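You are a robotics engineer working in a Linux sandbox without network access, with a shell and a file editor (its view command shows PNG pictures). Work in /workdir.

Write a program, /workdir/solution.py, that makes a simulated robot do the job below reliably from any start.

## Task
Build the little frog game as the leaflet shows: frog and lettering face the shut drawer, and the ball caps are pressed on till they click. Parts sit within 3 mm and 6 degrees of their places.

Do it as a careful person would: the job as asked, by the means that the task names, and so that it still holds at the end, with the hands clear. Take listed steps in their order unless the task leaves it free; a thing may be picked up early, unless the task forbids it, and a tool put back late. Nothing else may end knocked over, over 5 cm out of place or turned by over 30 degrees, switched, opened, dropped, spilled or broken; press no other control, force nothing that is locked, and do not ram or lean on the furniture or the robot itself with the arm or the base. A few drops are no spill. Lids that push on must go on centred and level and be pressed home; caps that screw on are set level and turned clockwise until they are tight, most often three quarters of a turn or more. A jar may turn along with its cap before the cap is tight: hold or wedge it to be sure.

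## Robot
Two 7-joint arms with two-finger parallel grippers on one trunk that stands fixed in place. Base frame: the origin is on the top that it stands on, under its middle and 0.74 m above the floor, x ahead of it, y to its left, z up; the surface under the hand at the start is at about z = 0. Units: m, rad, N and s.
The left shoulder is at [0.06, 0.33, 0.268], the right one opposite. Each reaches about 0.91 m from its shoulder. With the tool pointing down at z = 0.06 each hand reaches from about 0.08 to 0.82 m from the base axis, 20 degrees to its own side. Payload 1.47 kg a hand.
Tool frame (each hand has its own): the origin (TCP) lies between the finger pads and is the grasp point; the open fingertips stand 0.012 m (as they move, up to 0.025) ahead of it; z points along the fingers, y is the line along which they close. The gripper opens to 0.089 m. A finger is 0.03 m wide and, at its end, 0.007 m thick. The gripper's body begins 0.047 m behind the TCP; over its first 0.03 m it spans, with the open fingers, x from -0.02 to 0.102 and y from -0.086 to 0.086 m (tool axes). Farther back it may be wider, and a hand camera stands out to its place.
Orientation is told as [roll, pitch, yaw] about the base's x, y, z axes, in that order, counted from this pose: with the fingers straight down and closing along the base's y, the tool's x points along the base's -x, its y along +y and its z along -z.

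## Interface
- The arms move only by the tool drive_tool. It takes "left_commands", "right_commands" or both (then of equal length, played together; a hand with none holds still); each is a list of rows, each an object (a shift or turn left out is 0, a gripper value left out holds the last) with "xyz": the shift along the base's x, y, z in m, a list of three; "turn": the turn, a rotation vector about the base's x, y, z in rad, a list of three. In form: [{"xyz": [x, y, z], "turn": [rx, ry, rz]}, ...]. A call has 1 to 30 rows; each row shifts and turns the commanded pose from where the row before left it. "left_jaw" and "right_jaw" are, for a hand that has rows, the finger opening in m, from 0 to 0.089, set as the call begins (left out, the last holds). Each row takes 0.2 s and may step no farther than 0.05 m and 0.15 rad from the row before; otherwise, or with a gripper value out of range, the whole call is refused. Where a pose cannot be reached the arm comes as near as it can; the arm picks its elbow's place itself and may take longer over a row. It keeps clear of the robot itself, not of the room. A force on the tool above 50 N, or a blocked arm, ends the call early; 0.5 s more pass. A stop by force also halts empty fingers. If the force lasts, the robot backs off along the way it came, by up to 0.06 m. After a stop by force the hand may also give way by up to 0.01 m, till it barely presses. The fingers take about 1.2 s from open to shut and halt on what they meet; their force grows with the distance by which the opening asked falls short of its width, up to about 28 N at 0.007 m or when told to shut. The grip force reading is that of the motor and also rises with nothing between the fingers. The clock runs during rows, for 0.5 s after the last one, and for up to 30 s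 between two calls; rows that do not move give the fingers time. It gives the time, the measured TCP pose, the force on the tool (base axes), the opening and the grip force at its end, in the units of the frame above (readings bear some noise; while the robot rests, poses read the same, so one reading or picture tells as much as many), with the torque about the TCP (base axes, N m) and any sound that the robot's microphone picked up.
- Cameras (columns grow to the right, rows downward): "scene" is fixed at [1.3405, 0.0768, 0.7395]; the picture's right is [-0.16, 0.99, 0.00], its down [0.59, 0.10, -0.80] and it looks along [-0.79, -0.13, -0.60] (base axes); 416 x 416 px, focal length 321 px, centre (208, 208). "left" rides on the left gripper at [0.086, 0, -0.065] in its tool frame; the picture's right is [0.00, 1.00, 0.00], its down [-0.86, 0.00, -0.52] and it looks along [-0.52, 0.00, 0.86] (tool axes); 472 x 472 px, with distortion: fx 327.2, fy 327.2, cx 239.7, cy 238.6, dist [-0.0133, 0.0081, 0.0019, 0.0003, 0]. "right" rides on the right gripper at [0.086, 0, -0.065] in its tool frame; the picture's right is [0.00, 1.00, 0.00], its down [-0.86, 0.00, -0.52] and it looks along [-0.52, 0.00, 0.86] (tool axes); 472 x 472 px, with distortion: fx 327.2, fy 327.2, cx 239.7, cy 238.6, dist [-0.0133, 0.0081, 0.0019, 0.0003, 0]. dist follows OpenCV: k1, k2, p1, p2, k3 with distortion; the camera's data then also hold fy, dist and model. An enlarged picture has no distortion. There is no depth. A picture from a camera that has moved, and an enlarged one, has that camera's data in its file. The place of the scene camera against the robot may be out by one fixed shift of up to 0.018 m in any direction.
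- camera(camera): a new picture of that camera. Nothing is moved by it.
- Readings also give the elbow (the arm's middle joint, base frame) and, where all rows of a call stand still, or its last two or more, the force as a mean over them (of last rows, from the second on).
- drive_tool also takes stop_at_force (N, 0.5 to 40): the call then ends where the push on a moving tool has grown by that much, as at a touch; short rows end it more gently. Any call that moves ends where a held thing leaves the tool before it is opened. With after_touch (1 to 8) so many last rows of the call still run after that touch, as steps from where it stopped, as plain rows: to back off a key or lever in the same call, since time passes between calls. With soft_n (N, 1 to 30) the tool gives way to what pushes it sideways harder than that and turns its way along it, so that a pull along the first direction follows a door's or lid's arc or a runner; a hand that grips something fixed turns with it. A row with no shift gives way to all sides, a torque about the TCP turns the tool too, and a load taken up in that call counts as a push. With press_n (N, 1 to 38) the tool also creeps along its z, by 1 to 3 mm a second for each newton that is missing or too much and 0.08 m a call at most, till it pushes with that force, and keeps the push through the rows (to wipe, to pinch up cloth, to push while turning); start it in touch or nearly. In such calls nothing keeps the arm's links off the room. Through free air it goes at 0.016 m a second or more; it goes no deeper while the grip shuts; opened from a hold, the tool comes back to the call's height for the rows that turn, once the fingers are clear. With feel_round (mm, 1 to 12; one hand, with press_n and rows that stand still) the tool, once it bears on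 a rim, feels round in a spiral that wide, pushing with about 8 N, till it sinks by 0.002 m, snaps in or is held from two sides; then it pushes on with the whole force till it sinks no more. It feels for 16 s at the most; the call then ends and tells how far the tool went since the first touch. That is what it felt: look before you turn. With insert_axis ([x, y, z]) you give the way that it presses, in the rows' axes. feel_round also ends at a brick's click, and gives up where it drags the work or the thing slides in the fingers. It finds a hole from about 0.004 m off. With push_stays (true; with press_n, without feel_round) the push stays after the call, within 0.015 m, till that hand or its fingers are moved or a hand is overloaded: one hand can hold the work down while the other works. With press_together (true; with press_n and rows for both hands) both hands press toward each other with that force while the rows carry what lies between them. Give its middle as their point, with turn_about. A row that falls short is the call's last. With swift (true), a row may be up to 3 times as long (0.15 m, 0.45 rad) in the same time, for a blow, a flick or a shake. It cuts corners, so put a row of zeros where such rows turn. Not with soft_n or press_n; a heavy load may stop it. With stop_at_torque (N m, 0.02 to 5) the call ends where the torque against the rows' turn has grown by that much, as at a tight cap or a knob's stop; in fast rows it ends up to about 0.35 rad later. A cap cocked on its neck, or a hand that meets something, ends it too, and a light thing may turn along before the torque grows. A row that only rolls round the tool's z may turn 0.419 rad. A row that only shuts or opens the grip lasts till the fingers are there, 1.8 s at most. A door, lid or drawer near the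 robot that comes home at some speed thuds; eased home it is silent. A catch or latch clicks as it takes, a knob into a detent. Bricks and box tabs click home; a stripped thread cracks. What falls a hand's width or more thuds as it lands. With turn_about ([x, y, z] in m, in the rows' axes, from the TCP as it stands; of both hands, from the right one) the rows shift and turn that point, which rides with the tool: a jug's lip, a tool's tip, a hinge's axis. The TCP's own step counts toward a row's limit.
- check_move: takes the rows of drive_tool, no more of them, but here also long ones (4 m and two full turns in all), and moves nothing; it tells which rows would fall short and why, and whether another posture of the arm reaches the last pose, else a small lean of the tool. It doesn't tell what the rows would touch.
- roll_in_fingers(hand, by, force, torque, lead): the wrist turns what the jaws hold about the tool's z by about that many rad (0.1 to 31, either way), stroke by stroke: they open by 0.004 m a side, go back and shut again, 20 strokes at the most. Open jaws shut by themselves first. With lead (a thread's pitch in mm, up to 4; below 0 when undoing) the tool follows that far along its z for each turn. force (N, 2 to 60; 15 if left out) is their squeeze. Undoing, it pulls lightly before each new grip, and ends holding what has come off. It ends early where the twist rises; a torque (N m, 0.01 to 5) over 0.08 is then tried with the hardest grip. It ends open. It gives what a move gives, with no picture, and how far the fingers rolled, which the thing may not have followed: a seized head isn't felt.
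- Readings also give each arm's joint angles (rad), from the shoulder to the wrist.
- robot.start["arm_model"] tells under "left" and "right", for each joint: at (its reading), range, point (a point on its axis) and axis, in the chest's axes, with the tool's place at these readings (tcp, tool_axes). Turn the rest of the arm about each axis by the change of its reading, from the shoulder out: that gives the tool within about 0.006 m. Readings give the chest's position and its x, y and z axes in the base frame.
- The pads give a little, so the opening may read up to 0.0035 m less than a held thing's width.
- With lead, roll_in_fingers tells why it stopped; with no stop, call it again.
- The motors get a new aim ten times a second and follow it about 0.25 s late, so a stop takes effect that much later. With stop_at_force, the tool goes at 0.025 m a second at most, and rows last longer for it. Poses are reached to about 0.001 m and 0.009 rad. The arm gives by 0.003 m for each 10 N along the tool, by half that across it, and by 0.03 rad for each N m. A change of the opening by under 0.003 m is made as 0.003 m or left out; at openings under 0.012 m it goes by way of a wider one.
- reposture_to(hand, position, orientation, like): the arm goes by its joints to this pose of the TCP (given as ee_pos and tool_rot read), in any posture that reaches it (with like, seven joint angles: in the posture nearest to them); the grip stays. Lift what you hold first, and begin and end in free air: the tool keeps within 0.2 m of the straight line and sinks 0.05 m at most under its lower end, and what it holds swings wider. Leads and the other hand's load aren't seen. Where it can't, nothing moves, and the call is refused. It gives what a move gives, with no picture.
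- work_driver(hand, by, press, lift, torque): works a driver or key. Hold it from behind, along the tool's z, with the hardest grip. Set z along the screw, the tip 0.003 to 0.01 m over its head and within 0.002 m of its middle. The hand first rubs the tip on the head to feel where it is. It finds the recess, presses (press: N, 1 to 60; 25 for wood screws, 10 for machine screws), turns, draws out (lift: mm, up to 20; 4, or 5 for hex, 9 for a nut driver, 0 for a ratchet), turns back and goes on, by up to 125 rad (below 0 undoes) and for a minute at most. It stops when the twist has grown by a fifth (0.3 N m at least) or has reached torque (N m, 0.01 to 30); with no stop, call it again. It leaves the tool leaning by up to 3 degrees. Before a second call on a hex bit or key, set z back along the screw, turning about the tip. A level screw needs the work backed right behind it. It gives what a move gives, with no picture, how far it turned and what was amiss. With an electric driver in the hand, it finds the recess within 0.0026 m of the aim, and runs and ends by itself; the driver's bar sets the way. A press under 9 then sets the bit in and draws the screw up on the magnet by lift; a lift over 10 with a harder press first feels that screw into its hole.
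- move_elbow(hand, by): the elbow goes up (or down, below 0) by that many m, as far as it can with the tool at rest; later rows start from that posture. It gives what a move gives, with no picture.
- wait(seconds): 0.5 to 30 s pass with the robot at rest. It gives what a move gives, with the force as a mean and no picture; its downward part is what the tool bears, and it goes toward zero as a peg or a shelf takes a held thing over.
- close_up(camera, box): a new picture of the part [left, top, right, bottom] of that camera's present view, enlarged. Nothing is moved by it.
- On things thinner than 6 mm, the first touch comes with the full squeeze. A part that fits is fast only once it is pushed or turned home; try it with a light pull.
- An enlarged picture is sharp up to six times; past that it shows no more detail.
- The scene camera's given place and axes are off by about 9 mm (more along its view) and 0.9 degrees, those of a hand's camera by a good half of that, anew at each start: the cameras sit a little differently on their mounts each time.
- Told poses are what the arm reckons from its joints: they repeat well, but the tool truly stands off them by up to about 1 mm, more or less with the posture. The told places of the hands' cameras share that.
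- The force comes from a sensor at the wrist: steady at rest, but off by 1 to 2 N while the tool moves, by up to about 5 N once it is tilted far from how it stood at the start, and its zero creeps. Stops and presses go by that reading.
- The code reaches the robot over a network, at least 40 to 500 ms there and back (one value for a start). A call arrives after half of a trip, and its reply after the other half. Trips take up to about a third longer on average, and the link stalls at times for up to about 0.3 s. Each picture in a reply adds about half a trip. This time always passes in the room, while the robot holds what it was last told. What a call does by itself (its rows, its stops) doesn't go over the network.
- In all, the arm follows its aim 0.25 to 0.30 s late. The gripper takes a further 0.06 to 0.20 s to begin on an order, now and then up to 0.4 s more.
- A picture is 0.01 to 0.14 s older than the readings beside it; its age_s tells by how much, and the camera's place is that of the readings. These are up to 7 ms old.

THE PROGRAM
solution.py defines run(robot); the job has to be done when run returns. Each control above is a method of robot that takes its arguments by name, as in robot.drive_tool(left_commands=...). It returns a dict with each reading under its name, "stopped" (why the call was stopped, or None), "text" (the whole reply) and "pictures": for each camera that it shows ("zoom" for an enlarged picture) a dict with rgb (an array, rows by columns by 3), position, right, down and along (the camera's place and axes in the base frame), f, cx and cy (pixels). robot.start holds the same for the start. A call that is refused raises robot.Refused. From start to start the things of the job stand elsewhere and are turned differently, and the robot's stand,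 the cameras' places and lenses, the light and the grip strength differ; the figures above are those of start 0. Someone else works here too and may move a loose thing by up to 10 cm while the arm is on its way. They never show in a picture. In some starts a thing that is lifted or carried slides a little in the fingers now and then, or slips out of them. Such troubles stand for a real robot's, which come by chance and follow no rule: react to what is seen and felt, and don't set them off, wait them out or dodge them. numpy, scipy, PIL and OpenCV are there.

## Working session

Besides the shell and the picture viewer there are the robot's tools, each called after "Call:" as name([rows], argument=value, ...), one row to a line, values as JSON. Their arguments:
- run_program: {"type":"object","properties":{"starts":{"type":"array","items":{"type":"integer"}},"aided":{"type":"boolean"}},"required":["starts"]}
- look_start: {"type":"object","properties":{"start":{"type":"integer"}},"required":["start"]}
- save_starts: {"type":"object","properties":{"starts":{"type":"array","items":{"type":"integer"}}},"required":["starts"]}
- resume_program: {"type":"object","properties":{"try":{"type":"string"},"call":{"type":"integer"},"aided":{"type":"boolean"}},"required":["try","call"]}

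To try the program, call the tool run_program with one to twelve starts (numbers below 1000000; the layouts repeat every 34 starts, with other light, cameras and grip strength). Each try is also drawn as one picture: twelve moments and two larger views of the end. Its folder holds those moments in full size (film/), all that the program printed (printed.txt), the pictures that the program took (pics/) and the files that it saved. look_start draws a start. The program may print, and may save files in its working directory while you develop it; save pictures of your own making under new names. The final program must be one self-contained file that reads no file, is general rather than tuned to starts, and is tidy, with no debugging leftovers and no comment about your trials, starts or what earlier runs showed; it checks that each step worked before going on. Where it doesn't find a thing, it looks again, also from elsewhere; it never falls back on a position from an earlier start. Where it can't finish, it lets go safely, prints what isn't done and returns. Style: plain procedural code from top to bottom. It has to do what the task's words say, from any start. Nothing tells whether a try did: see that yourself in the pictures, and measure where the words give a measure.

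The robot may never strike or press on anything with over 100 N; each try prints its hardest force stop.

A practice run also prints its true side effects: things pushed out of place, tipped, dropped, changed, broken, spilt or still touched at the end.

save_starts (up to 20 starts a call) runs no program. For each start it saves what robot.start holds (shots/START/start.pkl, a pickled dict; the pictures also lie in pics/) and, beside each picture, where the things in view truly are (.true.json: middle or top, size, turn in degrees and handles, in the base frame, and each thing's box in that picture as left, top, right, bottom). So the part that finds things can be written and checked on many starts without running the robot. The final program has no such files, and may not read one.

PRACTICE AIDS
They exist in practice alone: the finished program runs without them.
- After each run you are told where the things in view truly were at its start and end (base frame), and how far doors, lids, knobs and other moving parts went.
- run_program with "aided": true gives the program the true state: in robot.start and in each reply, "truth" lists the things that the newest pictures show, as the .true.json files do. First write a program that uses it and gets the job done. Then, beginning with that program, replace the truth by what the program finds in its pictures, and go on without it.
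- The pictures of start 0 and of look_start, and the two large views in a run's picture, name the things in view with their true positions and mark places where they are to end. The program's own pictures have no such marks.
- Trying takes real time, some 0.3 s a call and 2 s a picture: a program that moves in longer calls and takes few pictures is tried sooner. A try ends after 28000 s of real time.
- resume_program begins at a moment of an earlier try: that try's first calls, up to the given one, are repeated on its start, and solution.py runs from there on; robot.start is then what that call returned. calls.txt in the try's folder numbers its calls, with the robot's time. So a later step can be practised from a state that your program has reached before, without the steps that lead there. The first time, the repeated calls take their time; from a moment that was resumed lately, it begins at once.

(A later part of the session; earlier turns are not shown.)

```bash
cd /workdir && cat src/30* src/40*
```

```text
# ---------------------------------------------------------------- seeing

MOUNT = {'right': np.eye(4), 'scene': np.eye(4)}  # where each camera truly is, seen from its told place
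GREY = {}  # how a plain grey looks in each camera


def told_eye(picture):
    axes = np.array([picture['right'], picture['down'], picture['along']]).T
    return frame(axes, 1000 * np.asarray(picture['position']))


def table_grey(picture):
    """The commonest colour of the table's top ahead of the robot, as logarithms."""
    seen = carry(inv(told_eye(picture)), level_grid((450, -200, 0), 300, 8).reshape(-1, 3))
    pixels = ([picture['cx'], picture['cy']] + picture['f'] * seen[:, :2] / seen[:, 2:]).astype(int)
    pixels = pixels[(seen[:, 2] > 0) & (pixels.min(1) >= 0) & (pixels.max(1) < len(picture['rgb']))]
    logs = np.log(picture['rgb'][pixels[:, 1], pixels[:, 0]] + 4.0)
    tint = logs - logs.mean(1, keepdims=True)
    near = np.ones(len(logs), bool)
    for _ in range(5):
        distance = norm(tint - np.median(tint[near], 0), axis=1)
        near = distance < max(0.1, np.quantile(distance, 0.2))
    return np.median(tint[near], 0) + np.median(logs[near])


def colour_masks(logs):
    """For each colour of the models, how much each pixel looks like it, from 0 to 1."""
    warm, lemon, light = logs[..., 0] - logs[..., 1], logs[..., 1] - logs[..., 2], logs.max(2)
    masks = dict(red=ramp(warm - 0.6 * np.maximum(lemon, 0), 0.27, 0.5),
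                 yellow=ramp(lemon - abs(warm - 0.2), 0.42, 0.66),
                 frog=ramp(np.minimum(-1.4 * warm, lemon), 0.26, 0.44),
                 blue=ramp(-lemon, 0.25, 0.45))
    plain = 1 - np.max(list(masks.values()), 0)
    masks['wood'] = plain * ramp(np.minimum(warm, lemon), 0.07, 0.19)
    masks['green'] = plain * ramp(np.minimum(-warm, lemon + 0.15), 0.08, 0.2)
    plain = plain - masks['wood'] - masks['green']
    masks['hole'] = ramp(-light, -0.55, 0.55)
    masks['cream'] = plain * ramp(light, -0.3, 0.5)
    masks['black'] = (1 - masks['green']) * np.minimum(1, plain + masks['wood'] * 0.5) * ramp(-light, 0.15, 0.75)
    return {colour: mask.astype(np.float32) for colour, mask in masks.items()}


def view_of(picture, camera, screens):
    """A picture made ready for matching; the screens are the hand, the arm and the load as they stood."""
    rgb = cv2.GaussianBlur(picture['rgb'].astype(np.float32), (0, 0), 0.8)
    return dict(camera=camera, told=told_eye(picture), f=picture['f'], screens=screens, rgb=rgb, size=len(rgb),
                centre=np.array([picture['cx'], picture['cy']]) - 0.5,
                masks=colour_masks(np.log(rgb + 4) - GREY[camera]))


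def eye_of(view):
    return view['told'] @ MOUNT[view['camera']]


def project(view, points, eye=None):
    seen = carry(inv(eye_of(view) if eye is None else eye), points)
    return view['centre'] + view['f'] * seen[..., :2] / np.maximum(seen[..., 2:], 1)


def rays(view, pixels):
    eye = eye_of(view)
    return eye[:3, 3], unit(np.c_[(pixels - view['centre']) / view['f'], np.ones(len(pixels))] @ eye[:3, :3].T)


def on_level(origin, directions, height):
    return origin + directions * ((height - origin[2]) / np.minimum(directions[:, 2], -1e-3))[:, None]


def first_hits(origin, directions, bodies):
    """For each ray, how far it goes and the number of the piece that it meets (-1 for none)."""
    reach, which = np.full(len(directions), np.inf), np.full(len(directions), -1)
    number = 0
    for body in bodies:
        start, ways = carry(inv(body['pose']), origin), directions @ body['pose'][:3, :3]
        for piece in body['pieces']:
            offset = piece['middle'] - start
            near = np.flatnonzero(offset @ offset - np.maximum(ways @ offset, 0) ** 2 < piece['radius'] ** 2)
            if len(near):
                slopes = ways[near] @ piece['planes'][:, :3].T + 1e-12
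                steps = -(piece['planes'][:, :3] @ start + piece['planes'][:, 3]) / slopes
                enter = np.where(slopes < 0, steps, -np.inf).max(1)
                hit = (enter > 0) & (enter < np.where(slopes > 0, steps, np.inf).min(1)) & (enter < reach[near])
                reach[near[hit]], which[near[hit]] = enter[hit], number
            number += 1
    return reach, which


def colours_of(bodies):
    return np.array([piece['colour'] for body in bodies for piece in body['pieces']] + [''])


def rim_of(view, body, piece, spacing):
    """Points on the outline of one piece as the camera sees it, with their outward normals in the picture."""
    pixels = project(view, carry(body['pose'], piece['corners']))
    ring = cv2.convexHull(pixels.astype(np.float32), returnPoints=False)[:, 0]
    ring = np.r_[ring, ring[0]]
    sides = np.diff(pixels[ring], axis=0)
    lengths = norm(sides, axis=1)
    marks = np.r_[0, np.cumsum(np.maximum(lengths / spacing, np.clip(lengths / 3 - 1, 1e-9, 3)).clip(0, 100))]
    places = np.linspace(0, marks[-1], max(8, int(marks[-1])), endpoint=False) + marks[-1] / 997
    side = np.minimum(np.searchsorted(marks, places) - 1, len(sides) - 1)
    share = ((places - marks[side]) / np.diff(marks)[side])[:, None]
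    points = piece['corners'][ring[side]] * (1 - share) + piece['corners'][ring[side + 1]] * share
    return points, unit(sides[side, ::-1] * [1, -1])


def outline(view, body, others):
    """The points of a body that the view should show as a change of colour."""
    span = np.ptp(project(view, corners_of(body)), axis=0).max()
    spacing = np.clip(span / 45, 1.5, 9)
    eye = eye_of(view)
    parts = [(number, *rim_of(view, body, piece, spacing)) for number, piece in enumerate(body['pieces'])
             if piece['colour'] in view['masks'] and carry(inv(eye) @ body['pose'], piece['corners'])[:, 2].min() > 5]
    if not parts:
        return np.zeros((0, 3)), np.zeros((0, 2)), np.zeros(0, str)
    numbers = np.concatenate([np.full(len(points), number) for number, points, _ in parts])
    points, normals = (np.vstack([part[k] for part in parts]) for k in (1, 2))
    places = carry(body['pose'], points)
    pixels = project(view, places)
    bodies = [body] + view['screens'] + others
    colours = colours_of(bodies)
    inner = first_hits(*rays(view, pixels - 1.5 * normals), bodies)[1]
    reach, outer = first_hits(*rays(view, pixels + 2.5 * normals), bodies)
    own, beside = colours[numbers], colours[outer]
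    good = (inner == numbers) & (beside != own) & (pixels.min(1) > 4) & (pixels.max(1) < view['size'] - 5)
    good &= (reach > norm(places - eye[:3, 3], axis=1) - 12) | ((outer < len(body['pieces'])) & (outer >= 0))
    good &= ~((own == 'black') & np.isin(beside, ('hand', 'hole', 'green')))
    wall = ((project(view, places - 12 * Z_AXIS) - pixels) * normals).sum(1)
    good &= (own != 'hole') | (wall > 0) | (wall < -14)
    return points[good], normals[good], own[good]


def sample(image, pixels):
    pixels = pixels.astype(np.float32)
    return cv2.remap(image, pixels[..., 0], pixels[..., 1], cv2.INTER_LINEAR, borderMode=cv2.BORDER_REPLICATE)


def match_edges(view, body, others, reach):
    """Looks across the outline, up to reach mm to each side, for the edges that belong to it."""
    points, normals, colours = outline(view, body, others)
    if len(points) == 0:
        return None
    places = carry(body['pose'], points)
    pixels = project(view, places)
    grain = carry(inv(eye_of(view)), places)[:, 2] / view['f']
    half = int(np.clip(reach / np.median(grain), 2, 150)) + 3
    steps = np.arange(-half, half + 1.0)
    line = pixels[:, None] + steps[:, None] * normals[:, None]
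    rgb, mask = sample(view['rgb'], line), np.zeros(line.shape[:2])
    for colour in set(colours):
        mask[colours == colour] = sample(view['masks'][colour], line[colours == colour])
    slope = norm(rgb[:, 2:] - rgb[:, :-2], axis=2)[:, 1:-1]
    fall = np.maximum(mask[:, :-4] - mask[:, 4:], 0)
    merit = np.sqrt(slope) * fall * (1 - 0.5 * abs(steps[2:-2]) / half)
    rows, best = np.arange(len(points)), merit[:, 1:-1].argmax(1) + 1
    found = fall[rows, best] > 0.15
    best = np.clip(best + np.array([slope[rows, best + k] for k in (-1, 0, 1)]).argmax(0) - 1, 1, slope.shape[1] - 2)
    before, peak, after = (slope[rows, best + k] for k in (-1, 0, 1))
    offset = steps[2:-2][best] + np.clip(0.5 * (before - after) / np.minimum(before - 2 * peak + after, -1e-6), -1, 1)
    return dict(view=view, points=points[found], normals=normals[found], grain=grain[found], total=len(points),
                pixels=(pixels + offset[:, None] * normals)[found])


def misses(match, pose, eye=None):
    """How far, in mm, each found edge lies outside the outline of a body at this pose."""
    pixels = project(match['view'], carry(pose, match['points']), eye)
    return ((match['pixels'] - pixels) * match['normals']).sum(1) * match['grain']


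def robust_step(errors, slopes, scales, priors, values):
    """Least squares that plays down outliers, with every unknown drawn toward zero by its prior."""
    for widen in (4, 2, 1, 1, 1):
        weights = 1 / (1 + ((errors + slopes @ values) / (scales * widen)) ** 2) ** 2 / scales ** 2
        values = np.linalg.solve(slopes.T @ (slopes * weights[:, None]) + np.diag(1 / np.square(priors)),
                                 -slopes.T @ (errors * weights))
    return values


def fit(body, views, others, reach, leeway, axes=None, slack=0.0):
    """Moves a body onto its edges in the views.

    leeway tells how freely it may shift along and turn about each of the axes (those of the base if none
    are given), and slack how far each view as a whole may be off. The result carries the share of the
    outline that was found in place, as its score.
    """
    body = dict(body, score=0.0, matches=[])
    pivot = frame(np.eye(3) if axes is None else axes[:3, :3], extent(body)[0])
    start, six = inv(pivot) @ body['pose'], np.zeros(6)
    nudges = np.array([0.1] * 3 + [0.001] * 3)
    for band in np.geomspace(reach, 0.8, 3 + int(np.log2(reach))):
        matches = [match_edges(view, body, others, band) for view in views]
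        matches = [match for match in matches if match and len(match['points']) > 5]
        if not matches:
            return dict(body, matches=[])
        errors, slopes, scales = [], [], []
        for k, match in enumerate(matches):
            error = misses(match, body['pose'])
            slope = np.zeros((len(error), 6 + 3 * len(matches)))
            for i, nudge in enumerate(np.diag(nudges)):
                slope[:, i] = (misses(match, pivot @ twist(six + nudge) @ start) - error) / nudges[i]
            slope[:, 6 + 3 * k:9 + 3 * k] = np.c_[match['normals'], match['grain']]
            errors.append(error - slope[:, :6] @ six)
            slopes.append(slope)
            scales.append(np.maximum(match['grain'] * 1.2, band / 3))
        priors = np.r_[leeway, [slack + 1e-3, slack + 1e-3, 0.5] * len(matches)]
        errors, slopes, scales = np.concatenate(errors), np.vstack(slopes), np.concatenate(scales)
        now = np.r_[six, np.zeros(3 * len(matches))]
        values = robust_step(errors, slopes, scales, priors, now)
        six = values[:6]
        body['pose'] = pivot @ twist(six) @ start
    close = abs(errors + slopes @ values) < np.maximum(2 * scales, 0.6)
    return dict(body, matches=matches, score=close.sum() / (sum(match['total'] for match in matches) + 5))


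# ---------------------------------------------------------------- searching

WORKPLACE = (450.0, -150.0)
MARKS = {'case': 'green', 'drawer': 'wood', 'board rack': 'yellow', 'peg rack': 'blue', 'frog': 'frog', 'wheel': 'red', 'cap': 'red',
         'bridge': 'blue', 'post': 'black', 'back': 'yellow', 'side': 'yellow'}
UPS = {'cap': [X_AXIS, Z_AXIS]}


def resting(kind, up):
    """The pose of a thing that rests on the table with that direction up and its middle over the origin."""
    turn = frame(Rotation.align_vectors([Z_AXIS], [up])[0].as_matrix(), (0, 0, 0))
    corners = corners_of(body_of(kind, turn))
    return shift(*-(corners.min(0) + corners.max(0))[:2] / 2, 0 if kind == 'case' else -corners[:, 2].min()) @ turn


def rectified(view, grid, colours, others):
    """Where a view has a free sight of the points of a level grid, and its masks of the colours there."""
    eye = eye_of(view)
    pixels, ways = project(view, grid), (grid - eye[:3, 3]).reshape(-1, 3)
    bodies = others + view['screens']
    reach, which = first_hits(eye[:3, 3], unit(ways), bodies)
    free = (reach > norm(ways, axis=1)) & ~np.isin(colours_of(bodies)[which], colours) & (ways @ eye[:3, 2] > 0)
    free = ndimage.binary_erosion(free.reshape(grid.shape[:2]), border_value=1) & (pixels.min(2) > 0) & (pixels.max(2) < view['size'] - 1)
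    blur = max(0.3, 0.4 * norm(grid[0, 1] - grid[0, 0]) * view['f'] / norm(ways, axis=1).mean())
    masks = {colour: cv2.GaussianBlur(ramp(view['masks'][colour], 0.5, 0.85), (0, 0), blur) for colour in colours}
    return free.astype(np.float32), {colour: free * sample(mask, pixels) for colour, mask in masks.items()}


def spots(kind, views, others, count):
    """The places on the table where the views best agree on the colour of this kind of thing."""
    middle, radius = extent(filled(kind, resting(kind, UPS.get(kind, [Z_AXIS])[0])))
    step = 5.0 if radius < 60 else 10.0
    grid = level_grid((*WORKPLACE, min(middle[2], 35)), 600, step)
    seen, votes = np.full(grid.shape[:2], 0.4), np.zeros(grid.shape[:2])
    for view in views:
        free, masks = rectified(view, grid, [MARKS[kind]], others)
        weight = ramp(-unit(grid - eye_of(view)[:3, 3])[..., 2], 0.3, 0.7)
        seen, votes = seen + free * weight, votes + masks[MARKS[kind]] * weight
    share = ndimage.gaussian_filter((votes / seen) ** 2, 0.4 * radius / step)
    peaks = np.argwhere((share == ndimage.maximum_filter(share, int(radius / step) | 1)) & (share > 0.004))
    return [grid[i, j] for i, j in sorted(peaks, key=lambda peak: -share[tuple(peak)])[:count]]


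def guesses(kind, views, others, near, reach, rests):
    """Slides the thing's picture, in each rest pose and turn, over the views; gives (overlap, pose), the best first."""
    model = filled(kind, rests[0])
    middle, radius = extent(model)
    middle, step = np.r_[near[:2], min(middle[2], DECK)], radius / 13
    colours = sorted(set(colours_of([model])) & set(views[0]['masks']))
    numbers = np.array([colours.index(colour) if colour in colours else -1 for colour in colours_of([model])])
    sights = []
    for view in views:
        origin = eye_of(view)[:3, 3]
        window = level_grid(middle, 1.15 * radius / max(0.5, unit(origin - middle)[2]), step)
        free, masks = rectified(view, level_grid(middle, (len(window) // 2 + int(reach / step) + 0.5) * step, step), colours, others)
        if free.mean() > 0.15:
            sights.append((origin, unit(window.reshape(-1, 3) - origin), len(window), free, masks, np.max(list(masks.values()), 0)))
    found = []
    for rest, yaw in itertools.product(rests if sights else [], np.arange(0, 360, 12) * DEG):
        pose = flat(*middle[:2], yaw) @ rest
        common, total = 0, 0
        for origin, ways, size, free, masks, coloured in sights:
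            which = first_hits(origin, ways, [dict(model, pose=pose)])[1].reshape(size, size)
            slide = lambda image, shape: cv2.matchTemplate(image.astype(np.float32), shape.astype(np.float32), cv2.TM_CCORR)
            common = common + sum(slide(masks[colour], numbers[which] == k) for k, colour in enumerate(colours))
            total = total + slide(0.1 + 0.9 * free, numbers[which] >= 0) + slide(coloured, ndimage.binary_dilation(which >= 0, iterations=3))
        overlap = 2 * common / (total + 1)
        cell = np.array(np.unravel_index(overlap.argmax(), overlap.shape))
        found.append((overlap.max(), shift(*(cell - len(overlap) // 2) * step) @ pose))
    return sorted(found, key=lambda guess: -guess[0])


def clearest(views, others, middle, radius, count):
    """The views that show a place best."""
    def worth(view):
        sight = eye_of(view)[:3, 3] - middle
        free = rectified(view, level_grid(middle, radius, radius / 4), [], others)[0]
        return free.mean() ** 2 * view['f'] * sight[2] / (sight @ sight)
    worths = np.array([worth(view) for view in views])
    return [views[k] for k in np.argsort(-worths)[:count] if worths[k] >= 0.3 * worths.max()]


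def on_table(reach):
    """The leeway of a thing that rests on the table."""
    return reach, reach, 0.2, 0.001, 0.001, 0.2


def locate(kind, views, others, near, reach, rests=None, slack=0.3):
    """The best fit of this kind of thing within reach of a place; its merit joins outline and colours."""
    rests = rests or [resting(kind, up) for up in UPS.get(kind, [Z_AXIS])]
    model = filled(kind, rests[0])
    middle, radius = extent(model)
    band, views = max(4, radius / 7), clearest(views, others, np.r_[near[:2], middle[2]], radius, 3)
    best, tried = dict(model, merit=0.0, score=0.0), []
    for overlap, pose in guesses(kind, views, others, near, reach, rests):
        if len(tried) == 4 or overlap < 0.2 or overlap + 1 < 2 * best['merit']:
            break
        if all(norm(turn_between(pose, other)) > 0.7 for other in tried):
            tried.append(pose)
            body = fit(dict(model, pose=pose), views, others, band, on_table(band), slack=slack)
            body.update(overlap=overlap, merit=(overlap + body['score']) / 2)
            best = max(best, body, key=lambda each: each['merit'])
    return best
```

```bash
cd /workdir && cat src/50* src/60*
```

```text
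# ---------------------------------------------------------------- moving

class Failed(Exception):
    """A step didn't work out."""


ARM = {}  # the robot, its last reading, the tool's pose, and the part in the hand with its pose in the tool's frame
SKINS = {kind: skin(pieces, np.clip(extent(body_of(kind, np.eye(4)))[1] / 35, 2.5, 8)) for kind, pieces in PIECES.items()}
DOWN = spin(PI * Y_AXIS)
CRUISE = 215.0  # what is carried this high passes over everything but the leaflet


def note(reading):
    axes = Rotation.from_euler('xyz', reading['right_tool_rot']).as_matrix() @ DOWN[:3, :3]
    ARM.update(reading=reading, tool=frame(axes, 1000 * np.array(reading['right_ee_pos'])),
               width=1000 * reading['right_width'], force=np.array(reading['right_force']))
    ARM['heard'] += reading.get('heard') or ''
    return reading['stopped']


def forward(joints, side='right'):
    """Tool poses for rows of joint angles, with the direction of each joint's axis and a point on it."""
    model = ARM['start']['arm_model'][side]
    poses = np.tile(shift(*1000 * np.array(ARM['start']['chest position'])), (len(joints), 1, 1))
    axes, points = [], []
    for axis, point, angles in zip(unit(np.array(model['axis'])), 1000 * np.array(model['point']), (np.array(joints) - model['at']).T):
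        axes.append(poses[:, :3, :3] @ axis)
        points.append(poses[:, :3, :3] @ point + poses[:, :3, 3])
        cross = np.cross(np.eye(3), axis)
        step = np.tile(np.eye(4), (len(joints), 1, 1))
        step[:, :3, :3] += np.multiply.outer(np.sin(angles), cross) + np.multiply.outer(1 - np.cos(angles), cross @ cross)
        step[:, :3, 3] = point - step[:, :3, :3] @ point
        poses = poses @ step
    return poses @ frame(np.transpose(model['tool_axes']), 1000 * np.array(model['tcp'])), np.stack(axes, 1), np.stack(points, 1)


def postures(poses):
    """For each of the tool poses: the joint angles with the elbow up, their room to the limits, and the joints' places."""
    poses = np.array(poses)
    joints = np.tile([0, 0.2, 0, 1.5, 0, 1.3, 0], (len(poses), 1))
    joints[:, 0] = np.arctan2(*(poses[:, :2, 3] - ARM['shoulder'][:2]).T[::-1])
    roll = forward(joints)[0][:, :3, :3].transpose(0, 2, 1) @ poses[:, :3, :3]
    joints[:, 6] = np.arctan2(roll[:, 1, 0] - roll[:, 0, 1], roll[:, 0, 0] + roll[:, 1, 1])
    for _ in range(14):
        now, axes, points = forward(joints)
        turn = now[:, :3, :3].transpose(0, 2, 1), poses[:, :3, :3].transpose(0, 2, 1)
        error = np.c_[(poses - now)[:, :3, 3] / 300, np.cross(*turn).sum(1) / 2]
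        slopes = np.concatenate([np.cross(axes, now[:, None, :3, 3] - points) / 300, axes], 2)
        slopes[:, 2] = 0
        step = (slopes @ np.linalg.solve(slopes.transpose(0, 2, 1) @ slopes + 1e-4 * np.eye(6), error[..., None]))[..., 0]
        joints += step / np.maximum(1, 2 * abs(step).max(1, keepdims=True))
    joints[:, 6] = (joints[:, 6] + PI) % (2 * PI) - PI
    low, high = np.array(ARM['start']['arm_model']['right']['range']).T
    low = np.maximum(low + 0.08, [-9, -9, -9, 0.68, -2.2, 0.2, -9])
    high = np.minimum(high - 0.08, [9, 9, 9, 9, 2.2, 2.4, 9])
    room = np.minimum(joints - low, high - joints).min(1)
    return joints, np.where(norm(error, axis=1) < 0.002, room, -1), points


def obstacles(*left_out):
    """Points on all things, the highest first."""
    points = np.vstack([carry(body['pose'], SKINS[body['kind']]) for name, body in WORLD.items()
                        if name not in left_out and name != ARM['held']])
    return points[np.argsort(-points[:, 2])]


def above(points, height):
    return points[:bisect.bisect(points, -height, key=lambda point: -point[2])]


def box_gap(points, pose, low, high, limit):
    """The least distance from the points to any of the boxes, counted up to the limit."""
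    local = (points - pose[:3, 3]) @ pose[:3, :3]
    for axis in (1, 0, 2):
        local = local[(local[:, axis] > low[:, axis].min() - limit) & (local[:, axis] < high[:, axis].max() + limit)]
    local = local[:, None]
    return np.sqrt((np.maximum(np.maximum(low - local, local - high), 0) ** 2).sum(2).min(initial=limit ** 2))


def arm_gap(points, chain):
    """The least distance from the arm's links to the points."""
    chain = np.vstack([(chain[0] + chain[3]) / 2, chain[[3, 4, 6]]])
    points = above(points, chain[:, 2].min() - 80)[::3]
    points = points[norm(points[:, :2] - ARM['shoulder'][:2], axis=1) > 70]
    gaps = [norm(points - a - np.outer(np.clip((points - a) @ (b - a) / norm(b - a) ** 2, 0, 1), b - a), axis=1).min(initial=999)
            for a, b in zip(chain, chain[1:])]
    return min(gaps) - 58


def gap_at(points, pose, chain, boxes, limit):
    """The gap that the boxes at this pose and the arm keep from the points, counted up to the limit."""
    return min(box_gap(above(points, lowest(pose, *boxes) - limit), pose, *boxes, limit), arm_gap(points, chain))


def moving_boxes():
    """The boxes of the hand, and one round what it holds."""
    low, high = hand_boxes(ARM['width'])
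    if ARM['held']:
        corners = corners_of(dict(WORLD[ARM['held']], pose=ARM['hold']))
        low, high = np.vstack([low, corners.min(0)]), np.vstack([high, corners.max(0)])
    return low, high


def lowest(poses, low, high):
    """The height of the lowest corner of the boxes, at each of the poses."""
    ups = np.array(poses)[..., 2, None, :3]
    return np.minimum(ups * low, ups * high).sum(-1).min(-1) + np.array(poses)[..., 2, 3]


def drive(poses, pace=45.0, **options):
    """Takes the tool through the poses, by at most pace mm a row. Gives the reason if it was stopped."""
    rows, last = [], ARM['tool']
    for pose in poses:
        move, turn = pose[:3, 3] - last[:3, 3], turn_between(last, pose)
        count = int(max(norm(move), norm(turn) * 320) / pace) + 1
        rows += [dict(xyz=(move / count / 1000).tolist(), turn=(turn / count).tolist())] * count
        last = pose
    for first in range(0, len(rows), 30):
        if note(ARM['robot'].drive_tool(right_commands=rows[first:first + 30], **options)):
            break
    return ARM['reading']['stopped']


def stay(rows=2, **options):
    return note(ARM['robot'].drive_tool(right_commands=[{}] * rows, **options))


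def set_jaw(width):
    stay(2, right_jaw=float(np.clip(width, 0, 89)) / 1000)
    for _ in range(4):
        before = ARM['width']
        stay(1)
        if abs(ARM['width'] - before) < 0.3:
            break


def raised(pose, height):
    """The pose lifted till all of the hand is at that height, and drawn in as far as the arm's reach asks."""
    pose = shift(z=max(0, height - lowest(pose, *moving_boxes()))) @ pose
    inward = unit((ARM['shoulder'] - pose[:3, 3]) * [1, 1, 0])
    options = [shift(*inward * step) @ pose for step in (0, 15, 30, 50, 75, 100, 140, 180, -30, -60, -100)]
    return options[np.argmax(postures(options)[1] > -0.06)]


def route(stations):
    """For each leg between the stations, the poses along which the joints turn evenly, and the joints' places."""
    joints = postures(stations)[0]
    roll = ARM['reading']['right_joint angles'][6]
    for k in (0, 1):
        joints[k, 6] += 2 * PI * np.round((roll - joints[k, 6]) / (2 * PI))
    joints[-2, 6] += 2 * PI * np.round((joints[-1, 6] - joints[-2, 6]) / (2 * PI))
    legs = []
    for start, goal, first, last in zip(stations, stations[1:], joints, joints[1:]):
        count = int(max(abs(last - first).max() / 0.06, norm(goal[:3, 3] - start[:3, 3]) / 20)) + 1
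        poses, _, chains = forward(np.linspace(first, last, count + 1)[1:])
        line = np.linspace(start[:3, 3], goal[:3, 3], count + 1)[1:]
        straight = slice(0 if norm(goal[:2, 3] - start[:2, 3]) < 190 else 2, 3)
        poses[:, straight, 3] = line[:, straight]
        poses[-1] = goal
        legs.append((list(poses), list(chains)))
    return legs


def thinned(poses):
    """As few of the poses as rows of full length need."""
    kept = [ARM['tool']]
    for pose, following in zip(poses, poses[1:]):
        if norm(following[:3, 3] - kept[-1][:3, 3]) > 44 or norm(turn_between(kept[-1], following)) > 0.137:
            kept.append(pose)
    return kept[1:] + poses[-1:]


def travel(goal, jaw=None):
    """Takes the tool through free air to the goal: up, over, and gently down."""
    points, boxes, start = obstacles(), moving_boxes(), ARM['tool']
    options = {} if jaw is None else dict(right_jaw=jaw / 1000)
    near = norm(goal[:2, 3] - start[:2, 3]) < 30 and norm(turn_between(start, goal)) < 0.35
    best = -np.inf, None
    for height in [0] * int(near) + [CRUISE, CRUISE + 50, CRUISE + 100]:
        legs = route([start, raised(start, height), raised(goal, height), goal])
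        poses, chains = (sum((leg[k] for leg in legs), []) for k in (0, 1))
        gaps = np.array([gap_at(points, pose, chain, boxes, 20) for pose, chain in zip(poses, chains)])
        ends = np.minimum(*(norm(np.array(poses)[:, :3, 3] - end[:3, 3], axis=1) for end in (start, goal)))
        spare = (gaps - np.clip(ends / 12 - 1, 0.5, 18)).min()
        if spare > best[0]:
            best = spare, legs
        if spare >= 0:
            break
    if best[0] < -15:
        raise Failed('there is no free way for the hand')
    (up, _), (over, _), (down, _) = best[1]
    stopped = None if at(over[-1]) and len(over) == 1 else drive(thinned(up + over), **options)
    for _ in range(2):
        if not stopped and not at(goal):
            stopped = drive(thinned(down), stop_at_force=10, **options)
            down = [goal]
    if stopped or not at(goal):
        raise Failed(f'the hand did not arrive ({stopped or "out of reach"})')


def at(pose):
    return norm(pose[:3, 3] - ARM['tool'][:3, 3]) < 3 and norm(turn_between(pose, ARM['tool'])) < 0.03


def park_left_arm():
    for swing in (-0.9, -1.6, -2.3):
        joints = [swing, 0.35, 0, 0.9, 0, 1.5, -1]
        pose = forward([joints], 'left')[0][0]
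        angles = Rotation.from_matrix((pose @ DOWN)[:3, :3]).as_euler('xyz')
        note(ARM['robot'].reposture_to(hand='left', position=(pose[:3, 3] / 1000).tolist(), orientation=angles.tolist(), like=joints))


def held_body():
    return body_of(WORLD[ARM['held']]['kind'], ARM['tool'] @ ARM['hold'])


def look(camera='right', middle=None, radius=None):
    """A new view, enlarged round a ball if one is given."""
    lens = ARM['start']['pictures'][camera]
    size = len(lens['rgb'])
    centre, half = np.full(2, size / 2), size / 2
    if middle is not None:
        eye = ARM['tool'] @ ARM['lens'] if camera == 'right' else told_eye(lens)
        spot = carry(inv(eye @ MOUNT[camera]), middle)
        depth = max(spot[2], 1)
        half = np.clip(lens['f'] * radius * norm(spot) / depth ** 2, size / 12, size / 2)
        centre = np.clip([lens['cx'], lens['cy']] + lens['f'] * spot[:2] / depth, half, size - half)
    left, top, side = int(centre[0] - half), int(centre[1] - half), int(2 * half)
    picture = ARM['robot'].close_up(camera=camera, box=[left, top, left + side, top + side])['pictures']['zoom']
    if camera == 'right':
        ARM['tool'] = told_eye(picture) @ inv(ARM['lens'])
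    screens = [hand_body(ARM['tool'], ARM['width'])]
    if camera == 'scene':
        screens.append(arm_body(forward([ARM['reading']['right_joint angles']])[2][0], ARM['tool']))
    return view_of(picture, camera, screens + ([held_body()] if ARM['held'] else []))


def begin(robot):
    ARM.update(robot=robot, start=robot.start, held=None, hold=None, heard='')
    note(robot.start)
    poses, _, points = forward([robot.start['arm_model']['right']['at']])
    ARM.update(shoulder=points[0, 0], lens=inv(poses[0]) @ told_eye(robot.start['pictures']['right']))
    WORLD.clear()
    WORLD['robot'] = body_of('robot', np.eye(4))
    for camera in MOUNT:
        MOUNT[camera] = np.eye(4)
        GREY[camera] = table_grey(robot.start['pictures'][camera])


# ---------------------------------------------------------------- surveying the table

FREE = (8, 8, 8, 0.02, 0.02, 0.05)
REACHES = {'case': 130, 'drawer': 80, 'board rack': 90, 'peg rack': 110, 'back': 60, 'side': 60}  # from a spot of colour to the middle
# Where the hand looks over the table from: bearing and distance from the shoulder, and which way it faces from that bearing.
SWEEP = [(-5, 520, -115), (15, 400, -140), (15, 540, -30), (50, 480, 100),
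         (75, 430, 40), (35, 560, -60), (30, 330, 170), (-20, 400, 60), (0, 600, 30), (40, 400, -100)]


def others_than(*names):
    return [body for name, body in WORLD.items() if name not in names and name != ARM['held']]


def upright(x, y, z, heading):
    """The tool pointing down, with its camera looking along the heading."""
    return flat(x, y, heading, z) @ DOWN


def azimuth(place):
    return np.arctan2(*(place[:2] - ARM['shoulder'][:2])[::-1])


def lookout(place, turn):
    """A pose high up from which the hand's camera sees a place, facing that many degrees from the arm's own way."""
    heading = azimuth(place) + turn * DEG
    return raised(upright(*carry(flat(*place[:2], heading), (-90, 0, 310)), heading), CRUISE)


def sweep_poses():
    return [upright(*carry(flat(*ARM['shoulder'][:2], bearing * DEG), (radius, 0, 400)), (bearing + turn) * DEG)
            for bearing, radius, turn in SWEEP]


def calibrate(camera, fits, pose, leeway):
    """Finds how the camera truly sits from fits of the case in single views; gives the case's pose and the worst misfit."""
    matches = [body['matches'][0] for body in fits]
    mount = MOUNT[camera]
    priors = np.r_[[12 if camera == 'scene' else 5] * 3, [0.012] * 3, leeway, ([0.3] * 3 + [0.001] * 3) * len(fits)]

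    def errors(values):
        sixes = (values * priors).reshape(-1, 6)
        eyes = [match['view']['told'] @ twist(slop) @ mount @ twist(sixes[0]) for match, slop in zip(matches, sixes[2:])]
        pixels = [misses(match, pose @ twist(sixes[1]), eye) / match['grain'] for match, eye in zip(matches, eyes)]
        return np.concatenate([np.arcsinh(np.concatenate(pixels)), values])

    values = optimize.least_squares(errors, np.zeros(len(priors)), max_nfev=40).x
    sixes = (values * priors).reshape(-1, 6)
    MOUNT[camera] = mount @ twist(sixes[0])
    return pose @ twist(sixes[1]), abs(values[12:]).max()


def best_spot(kind, views, others):
    found = [locate(kind, views, others, spot, REACHES.get(kind, 30)) for spot in spots(kind, views, others, 3)]
    return max(found, key=lambda body: body['merit'], default=dict(merit=0))


def calibrate_hand(case):
    """Looks at the case from all round. Gives the views, or None if they don't agree on its place."""
    views, fits = [], []
    for turn, aside in ((60, 0), (180, 80), (180, -80), (300, 0)):
        heading = azimuth(case['pose'][:3, 3]) + turn * DEG
        travel(upright(*carry(flat(*case['pose'][:2, 3], heading), (-70, aside, 280)), heading), jaw=89)
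        views.append(look())
        if not fits:
            case = locate('case', views, [], case['pose'][:3, 3], 160)
        fits.append(fit(case, views[-1:], [], 20, FREE))
        if fits[-1]['score'] < 0.7:
            return None
    pose, misfit = calibrate('right', fits, case['pose'], (10, 10, 0.15, 0.0005, 0.0005, 0.05))
    if misfit > 5:
        MOUNT['right'] = np.eye(4)
        return None
    WORLD['case'] = body_of('case', flat(*pose[:2, 3], yaw_of(pose)))
    return views


def calibrate_scene():
    case = WORLD['case']
    for zoom in (1.8, 1.05):
        middle, radius = extent(case)
        view = look('scene', middle, zoom * radius)
        seen = case
        if zoom > 1.5:
            seen = locate('case', [view], [], middle, 80)
            seen['pose'] = flat(*seen['pose'][:2, 3], yaw_of(case['pose']))
        seen = fit(seen, [view], others_than('case'), 10, (20, 20, 20, 0.02, 0.02, 0.03))
        if seen['score'] > 0.5:
            calibrate('scene', [seen], case['pose'], [0.01] * 3 + [1e-4] * 3)


def stereo_points(views):
    """Places of the features that pairs of views share."""
    finder = cv2.SIFT_create(contrastThreshold=0.02)
    features = [finder.detectAndCompute(view['rgb'].mean(2).astype(np.uint8), None) for view in views]
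    points = [np.zeros((0, 3))]
    for i, j in itertools.combinations(range(len(views)), 2):
        if min(len(features[i][0]), len(features[j][0])) < 2:
            continue
        pairs = [a for a, b in cv2.BFMatcher().knnMatch(features[i][1], features[j][1], k=2) if a.distance < 0.8 * b.distance]
        first, one = rays(views[i], np.array([features[i][0][a.queryIdx].pt for a in pairs]).reshape(-1, 2))
        second, two = rays(views[j], np.array([features[j][0][a.trainIdx].pt for a in pairs]).reshape(-1, 2))
        across = np.cross(one, two)
        depth = (np.cross(second - first, two) * across).sum(1) / ((across ** 2).sum(1) + 1e-9)
        good = (abs(unit(across) @ (second - first)) < 2.5) & (norm(across, axis=1) > 0.12) & (depth > 100) & (depth < 900)
        points.append((first + one * depth[:, None])[good])
    return np.vstack(points)


def find_leaflet(views):
    """The leaflet is the leaning plane that holds the most features."""
    points = stereo_points(views)
    points = points[(points[:, 2] > 20) & (points[:, 2] < 270)]
    best = np.zeros(0, bool), None
    for yaw in np.arange(360) * DEG if len(points) else []:
        backs = points @ [-np.sin(yaw), np.cos(yaw), -LEAN]
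        near = abs(backs - backs[:, None]) < 4
        if near.sum(1).max() > best[0].sum():
            best = near[near.sum(1).argmax()], yaw
    if best[0].sum() > 50 and np.ptp(points[best[0], 2]) > 100:
        along, back, up = carry(flat(0, 0, -best[1]), points[best[0]]).T
        slope, foot = np.polyfit(along, back - LEAN * up, 1)
        middle = np.quantile(along, [0.01, 0.99]).mean()
        WORLD['leaflet'] = body_of('leaflet', flat(0, 0, best[1]) @ flat(middle, foot + slope * middle, slope))


def find_things(views):
    """Adds what is still unknown and is seen in the views to the world."""
    if 'leaflet' not in WORLD:
        find_leaflet(views)
    for kind in ('drawer', 'board rack', 'peg rack', 'frog'):
        body = best_spot(kind, views, others_than()) if kind not in WORLD else dict(merit=0)
        if body['merit'] > 0.5:
            WORLD[kind] = body_of(kind, body['pose'])
            for part, slot in SLOTS.get(kind, []):
                WORLD[new_name(part)] = dict(body_of(part, body['pose'] @ slot), base=kind, seat=slot)
    reds = [max((locate(kind, views, others_than(), spot, 20) for kind in ('cap', 'wheel')), key=lambda body: body['merit'])
            for spot in spots('cap', views, others_than(), 6)]
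    for body in sorted(reds, key=lambda body: -body['merit']):
        if body['merit'] > 0.5 and new_name(body['kind']) and all(norm(extent(body)[0] - extent(other)[0]) > 22 for other in others_than()):
            WORLD[new_name(body['kind'])] = body_of(body['kind'], body['pose'])


def new_name(kind):
    return next((name for name in PARTS if name.split()[0] == kind and name not in WORLD), None)


def find_case():
    """Finds the case and, by it, how the cameras sit. Gives the hand's views of it."""
    for pose in sweep_poses()[:5]:
        case = best_spot('case', [look('scene'), look()], others_than())
        views = calibrate_hand(case) if case['merit'] > 0.4 else None
        if views:
            calibrate_scene()
            return views
        travel(pose)
    raise Failed('the case was not found')


def survey():
    park_left_arm()
    views = find_case()
    for count, pose in enumerate(sweep_poses(), 1):
        travel(pose)
        views.append(look())
        if count >= 4 and count % 2 == 0:
            find_things(views)
            if all(name in WORLD for name in PARTS + ['leaflet']):
                return
    missing = [name for name in PARTS if name not in WORLD]
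    if missing:
        raise Failed('not found: ' + ', '.join(missing))


def find_again(name):
    """Looks for a thing that isn't where it was: round its last place first, then all over the table."""
    kind, near = WORLD[name]['kind'], extent(WORLD[name])[0]
    others, views = others_than(name, *contents(name)), []
    for pose in [lookout(near, turn) for turn in (120, 240, 40)] + sweep_poses()[:DEV.get('sweeps', 99)]:
        travel(raised(pose, CRUISE), None if ARM['held'] else 89)
        views += [look()] + ([look('scene', near, 330)] if len(views) < 3 else [])
        body = best_spot(kind, views, others)
        if body['merit'] > 0.62:
            WORLD[name].pop('base', None)
            move_base(name, body['pose'])
            return
    raise Failed(f'the {name} was not found again')
```

```bash
cd /workdir && cat src/70* src/75*
```

```text
# ---------------------------------------------------------------- choosing grasps

# Where the fingers may pinch: the point, the closing axis, the width there, how far the tips go past the point, and a cost.
PINCHES = {
    'case': [((s * 109, 99, 148), axis, 22, (14,), 0) for s in SIDES for axis in (X_AXIS, Y_AXIS)],
    'drawer': ([((s * 34, y, 22), X_AXIS, 5, (11,), abs(y - 60) / 300) for s in SIDES for y in (30, 55, 85, 115, 145)]
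               + [((s * 95.5, 80, 22), X_AXIS, 5, (14,), 1.5) for s in SIDES] + [((0, 192.5, 22), Y_AXIS, 5, (14,), 2)]),
    'knob': [((0, -27, 19), X_AXIS, 22, (8,), 0)],
    'frog': [((0, 0, 6), X_AXIS, 46, (4, 2), 0), ((0, 4, 21), X_AXIS, 45, (8,), 0.8), ((0, -3, 22), Y_AXIS, 63, (12,), 1.5)],
    'bridge': [((0, 0, 41), Y_AXIS, 12, (10, 6), 0)],
    'post': [((0, 0, 28), X_AXIS, 12, (8, 4), 0), ((0, 0, 28), Y_AXIS, 18, (8, 4), 0.2)],
    'wheel': [((0, 0, 0), Y_AXIS, 28.7, (13, 9, 5, 0), 0), ((0, 0, 0), X_AXIS, 62, (8, 5), 0.5)],
    'back': [((0, 0, 112), Y_AXIS, 6, (10,), 0)],
    'side': [((25, 0, 62), Y_AXIS, 6, (12,), 0)],
    'cap': [((0, 0, 18), Y_AXIS, 25, (11, 8, 5), 0), ((0, 0, 17.5), Z_AXIS, 35, (10, 7), 0.5)]}
STAND_OFF = 70.0  # how far from a part the hand stops for its last look


def grasps(kind, pose):
    """All the ways to hold a part that lies so: (cost, the tool's pose in the part's frame, width)."""
    found = []
    for point, axis, width, bites, cost in PINCHES[kind]:
        start = frame(np.c_[np.roll(axis, -1), axis, np.roll(axis, 1)], point)
        for flip, pitch in itertools.product((0, PI), np.arange(0, 360, 15) * DEG):
            aim = start @ spin(pitch * Y_AXIS) @ spin(flip * Z_AXIS)
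            tilt = np.arccos(np.clip(-(pose @ aim)[2, 2], -1, 1))
            for (rank, bite), aside in itertools.product(enumerate(bites), (0, -7, 7) if tilt > 0.2 else (0,)):
                if tilt < 62 * DEG:
                    found.append((cost + tilt ** 2 + 0.15 * rank + abs(aside) / 70, aim @ shift(aside, 0, bite - finger_tip(width)), width))
    return found


def arm_paths(paths):
    """For each list of tool poses: the poses, the joints' places, and the least room to the arm's limits."""
    paths = np.array(paths)
    joints, room, chains = (each.reshape(*paths.shape[:2], *each.shape[1:]) for each in postures(paths.reshape(-1, 4, 4)))
    return zip(paths, chains, np.where(np.ptp(joints[..., 6], axis=1) < 1.5, room.min(1), -1))


def free_room(points, path, chains, width, least, enough):
    """The gap that hand and arm keep from the points along a path, counted up to what is enough."""
    gap = enough
    for pose, chain in zip(path, chains):
        if gap > least:
            gap = gap_at(points, pose, chain, hand_boxes(width), gap + 1e-3)
    return gap


def around(points, pose):
    """The points that a hand at this pose, or the arm, could come near."""
    return points[(norm(points[:, :2] - pose[:2, 3], axis=1) < 300) | (points[:, 2] > 100)]


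def pickable(name, pose, points, handle=None):
    """The grasps with which the hand can come to a part that lies so and lift it, the cheapest first."""
    kind, points = WORLD[name]['kind'], around(points, pose)
    options = [each for each in grasps(handle or kind, pose) if lowest(pose @ each[1], *hand_boxes(each[2])) > 1.2
               and box_gap(SKINS[kind], each[1], *(side[2:] for side in hand_boxes(each[2] + 4)), 3) > 1.5]
    paths = [[pose @ tool @ shift(z=-back) for back in (0, STAND_OFF / 2, STAND_OFF)] + [shift(z=25) @ pose @ tool] for _, tool, _ in options]
    found = []
    for (cost, tool, width), (path, chains, room) in zip(options, arm_paths(paths) if paths else []):
        for play in (14, 8) if room > 0 else ():
            gap = free_room(points, path, chains, width + play, 2, 10)
            if gap > 2:
                cost += (10 - gap) / 16 + (14 - play) / 20 + max(0, 0.2 - room) * 2
                found.append(dict(cost=cost, hold=inv(tool), width=width, jaw=width + play))
                break
    return sorted(found, key=lambda grasp: grasp['cost'])


def best_pair(choices, ways, points):
    """The cheapest grasp and way down for which hand and arm have room. A way is (cost, the part's poses in turn)."""
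    ups = [[(poses[-1][2, :3] @ grasp['hold'][2, :3]) for _, poses in ways] for grasp in choices]
    pairs = [(grasp['cost'] + cost + np.arccos(min(1, -up)) ** 2, grasp, poses)
             for grasp, row in zip(choices, ups) for (cost, poses), up in zip(ways, row) if up < 0.05]
    pairs.sort(key=lambda pair: pair[0])
    best = None
    for first in range(0, min(len(pairs), 1200), 60):
        batch = pairs[first:first + 60]
        paths = [[pose @ inv(grasp['hold']) for pose in poses[::-1]] for _, grasp, poses in batch]
        paths = [path + [path[0] @ shift(z=-25), path[0] @ shift(z=-55)] for path in paths]
        for (cost, grasp, poses), (path, chains, room) in zip(batch, arm_paths(paths)):
            if best and cost > best['cost'] - 0.1:
                return best
            if room > 0 and lowest(path[0], *hand_boxes(grasp['width'])) > 1.2:
                gap = free_room(points, path, chains, grasp['width'] + 6, 1.3, 8)
                cost += (8 - gap) / 10 + max(0, 0.2 - room) * 2
                if gap > 1.3 and (not best or cost < best['cost']):
                    best = dict(grasp, cost=cost, way=poses)
    return best


def seats(name):
    """The poses, in the case's frame, in which a part counts as put in."""
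    kind, side = WORLD[name]['kind'], 1 if name.endswith('2') else -1
    return {'drawer': [shift(0, -110, FLOOR)],
            'frog': [shift(0, 2, DECK)],
            'bridge': [flat(side * 68, 2, yaw, DECK) for yaw in (0, PI)],
            'post': [flat(side * 26, -64, yaw, DECK) for yaw in (0, PI)],
            'wheel': [flat(0, -64, yaw, DECK + 29.4) @ spin(roll * DEG * X_AXIS) for yaw in (0, PI) for roll in range(0, 360, 10)],
            'back': [shift(0, 99, DECK)],
            'side': [flat(side * 109, 0, PI / 2, DECK)],
            'cap': [flat(side * 110, 100, yaw * DEG, TALL_TOP) for yaw in range(0, 360, 15)]}[kind]


# How far over its seat a part first meets the case, and how far over it the hand lets go.
ENTRY = {'frog': 9, 'bridge': 10, 'post': 10, 'wheel': 13, 'back': TALL_TOP - DECK, 'side': TALL_TOP - DECK, 'cap': 9}
LET_GO = {'cap': 2, 'drawer': 2.5}
HOVER = 12.0


def ways_in(name):
    """The ways of a part into the case. The drawer is carried in part of its length, with room above and below it."""
    kind, case = WORLD[name]['kind'], WORLD['case']['pose']
    if kind == 'drawer':
        return [((out / 110) ** 3, [case @ seats(name)[0] @ shift(0, -y, LET_GO[kind]) for y in np.linspace(195 + HOVER, out, 4)])
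                for out in range(55, 140, 15)]
    heights = np.linspace(ENTRY[kind] + HOVER, LET_GO.get(kind, 0), 3)
    facing_out = [(1 - seat[:2, 0] @ unit(seat[:2, 3])) / 4 if kind == 'cap' else 0 for seat in seats(name)]
    return [(cost, [case @ shift(z=height) @ seat for height in heights]) for cost, seat in zip(facing_out, seats(name))]


def way_down(pose):
    return [(0, [shift(z=height) @ pose for height in (28, 14, 0)])]


def grasp_for(name, ways, pose=None, handle=None):
    """The best grasp of a part, where it lies or at the given pose, for one of the ways."""
    points = obstacles(name)
    return best_pair(pickable(name, WORLD[name]['pose'] if pose is None else pose, points, handle), ways, points)


def free_spots(name, kept_free):
    """Places between the known things, and so on the table, where a part has room; the handiest first."""
    points = obstacles(name)
    grid = level_grid((*WORKPLACE, 0), 520, 20).reshape(-1, 3)[:, :2]
    grid = grid[(spatial.Delaunay(points[points[:, 2] < 10][::5, :2]).find_simplex(grid) >= 0) & (grid[:, 0] > 170)]
    gaps = spatial.cKDTree(points[:, :2]).query(grid)[0] - extent(WORLD[name])[1]
    spare = spatial.cKDTree(kept_free[:, :2]).query(grid)[0] - extent(WORLD[name])[1]
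    costs = ((norm(grid - ARM['shoulder'][:2], axis=1) - 470) / 200) ** 2 + np.maximum(0, 1 - gaps / 90) * 2
    chosen = []
    for k in np.argsort(costs):
        if min(gaps[k], spare[k]) > 20 and len(chosen) < 8 and all(norm(grid[k] - spot) > 50 for spot in chosen):
            chosen.append(grid[k])
    return chosen


def place_aside(name, choices, kept_free):
    """A pose on the table to which one of the grasps takes a part, and from which it can then go in if there is such a one."""
    body, points, fallback = WORLD[name], obstacles(name), None
    ups = [body['pose'][2, :3]] if body['kind'] == 'wheel' else UPS.get(body['kind'], [Z_AXIS])[:1]
    for spot, up, yaw in itertools.product(free_spots(name, kept_free), ups, np.arange(0, 360, 45) * DEG):
        pose = flat(*spot, yaw) @ resting(body['kind'], up)
        if best_pair(choices, way_down(pose), points):
            if grasp_for(name, ways_in(name), pose):
                return pose
            fallback = pose if fallback is None else fallback
    return fallback


# ---------------------------------------------------------------- making room for the drawer

def patch(xs, ys):
    """Points all over a level rectangle."""
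    spans = [np.linspace(*ends, int(np.ptp(ends) / 22) + 2) for ends in (xs, ys)]
    return np.array(list(itertools.product(*spans, [0])))


FOOTPRINT = patch((-120, 120), (-110, 110))
LANE = np.vstack([patch((-108, 108), (-326, -110)), patch((-11, 11), (-350, -326))])  # what the drawer sweeps on its way in


def gaps_to(names, area, offsets, yaws):
    """The gap between the named things and an area of the case, for each turn and each shift of the case."""
    cell, middle = 4.0, WORLD['case']['pose'][:2, 3]
    free = np.ones((320, 320), bool)
    for name in names:
        for piece in WORLD[name]['pieces']:
            ring = cv2.convexHull(np.round((carry(WORLD[name]['pose'], piece['corners'])[:, :2] - middle) / cell + 160).astype(np.int32))
            cv2.fillConvexPoly(free.view(np.uint8), ring, 0)
    distance = ndimage.distance_transform_edt(free).T * cell if not free.all() else np.full(free.shape, 999.0)
    cells = [np.round((offsets[..., None, :] + carry(flat(0, 0, yaw), area)[:, :2]) / cell + 160).astype(int) for yaw in yaws]
    return np.array([distance[each[..., 0], each[..., 1]].min(-1) for each in cells])


def cheapest_walks(weights):
    """Walks over a grid of turns and shifts from its middle: the cost of each cell, and the cell before it."""
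    numbers = np.arange(weights.size).reshape(weights.shape)
    starts, ends, costs = [], [], []
    for step in set(itertools.product((-1, 0, 1), repeat=3)) - {(0, 0, 0)}:
        here, there = (tuple(slice(max(0, -s * k), size - max(0, s * k)) for k, size in zip(step, weights.shape)) for s in (1, -1))
        starts.append(numbers[here].ravel())
        ends.append(numbers[there].ravel())
        costs.append(weights[there].ravel() * norm(np.multiply(step, (1.3, 1, 1))))
    graph = sparse.csr_matrix((np.concatenate(costs), (np.concatenate(starts), np.concatenate(ends))))
    return sparse.csgraph.dijkstra(graph, indices=weights.size // 2, return_predecessors=True)


def plan_lane():
    """Finds a pose of the case, its present one if that will do, at which the drawer can go in.

    Gives the case's poses on the way there, and the small parts that have to make room.
    """
    case = WORLD['case']['pose']
    small = [name for name in PARTS[1:] if 'base' not in WORLD[name]]
    fixed = [name for name in WORLD if name not in PARTS + ['case']]
    offsets, yaws = level_grid((0, 0, 0), 180, 10)[..., :2], yaw_of(case) + np.arange(-36, 37) * 5 * DEG
    poses = lambda numbers: [flat(*case[:2, 3] + offsets[i, j], yaws[k]) for k, i, j in zip(*np.unravel_index(numbers, swept.shape))]
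    swept, lane = gaps_to(fixed + ['drawer'], FOOTPRINT, offsets, yaws), gaps_to(fixed, LANE, offsets, yaws)
    start = swept.size // 2
    weights = 1 + 3 * np.maximum(0, 3 - swept / 10) ** 2 + 1000 * (swept < min(16, swept.flat[start]))
    weights += 3 * (gaps_to(small, FOOTPRINT, offsets, yaws) < 20)
    costs, before = cheapest_walks(weights)
    costs = costs.reshape(swept.shape) + sum(15 * (gaps_to([name], LANE, offsets, yaws) < 12) for name in small)
    costs += np.maximum(0, 35 - lane) + np.maximum(0, 40 - swept) / 2
    for point, least, most in (((0, -240, 0), 280, 680), ((-110, 100, 0), 240, 690), ((110, 100, 0), 240, 690)):
        places = case[:2, 3] + offsets + np.array([carry(flat(0, 0, yaw), point)[:2] for yaw in yaws])[:, None, None]
        radius = norm(places - ARM['shoulder'][:2], axis=-1)
        costs += np.maximum(0, np.maximum(least + 30 - radius, radius - most + 30)) ** 2 / 40
    staying = costs.flat[start] - 60 if lane.flat[start] >= 8 else np.inf
    costs[lane < 20] = np.inf
    costs.flat[start] = staying
    choices, refused = pickable('drawer', WORLD['drawer']['pose'], obstacles('drawer')), []
    for goal in np.argsort(costs, axis=None)[:20000]:
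        cell = np.array(np.unravel_index(goal, costs.shape))
        if costs.flat[goal] > 1000 or len(refused) > 40:
            break
        if any(abs(cell - other).max() < 3 for other in refused):
            continue
        numbers = [goal]
        while numbers[0] != start:
            numbers.insert(0, before[numbers[0]])
        path = poses(numbers)
        area = spatial.cKDTree(swept_area(path)[:, :2])
        in_way = [name for name in small if area.query(corners_of(WORLD[name])[:, :2])[0].min() < (16 if goal == start else 26)]
        move_base('case', path[-1])
        grasp = best_pair(choices, ways_in('drawer'), obstacles('drawer', *in_way))
        move_base('case', case)
        if grasp and (goal == start or grasp['cost'] < 4):
            return path, in_way
        refused.append(cell)
    raise Failed('there is no room to slide the drawer in')


def swept_area(path):
    """Points all over where the case goes on its path, and the drawer after it."""
    return np.vstack([carry(pose, FOOTPRINT) for pose in path[1:]] + [carry(path[-1], LANE)])


def strokes_along(path, post):
    """Poses of the case along a path, shuffled to and fro in line with the post by which it is held.

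    A grip on a post can't twist the heavy case while it stands, but it can while it slides.
    """
    opposite, along, poses = -post * [1, 1, 0], unit(post * [1, 1, 0]), []
    for first, second in zip(path, path[1:]):
        turn = turn_between(first, second)[2]
        count = int(max(abs(turn) / (1.25 * DEG), norm(np.cross(carry(inv(first) @ second, opposite) - opposite, along)) / 2.5) + 0.99)
        for share in np.linspace(0, 1, max(count, 1) + 1)[1:]:
            pose = flat(*first[:2, 3] + share * (second - first)[:2, 3], yaw_of(first) + share * turn)
            poses.append(pose @ shift(*along * (6 if len(poses) % 2 else -6)))
    return poses + [path[-1]]


def walking_grasp(path):
    """The grasp on a tall post that follows the most of the path, with that part of the path."""
    points, best = obstacles('case'), None
    for grasp in pickable('case', WORLD['case']['pose'], points):
        if grasp['hold'][2, 2] < -0.99:
            tools = [pose @ inv(grasp['hold']) for pose in path]
            joints, room, chains = postures(tools)
            good = (room > 0.08) & (abs(np.diff(joints[:, 6], prepend=joints[0, 6])) < 1)
            good &= [gap_at(points, tool, chain, hand_boxes(grasp['jaw']), 20) > 15 for tool, chain in zip(tools, chains)]
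            count = np.argmin(np.r_[good, False])
            if count > 1 and (not best or (count, room[:count].min()) > best['worth']):
                best = dict(grasp, worth=(count, room[:count].min()), path=path[:count])
    return best
```

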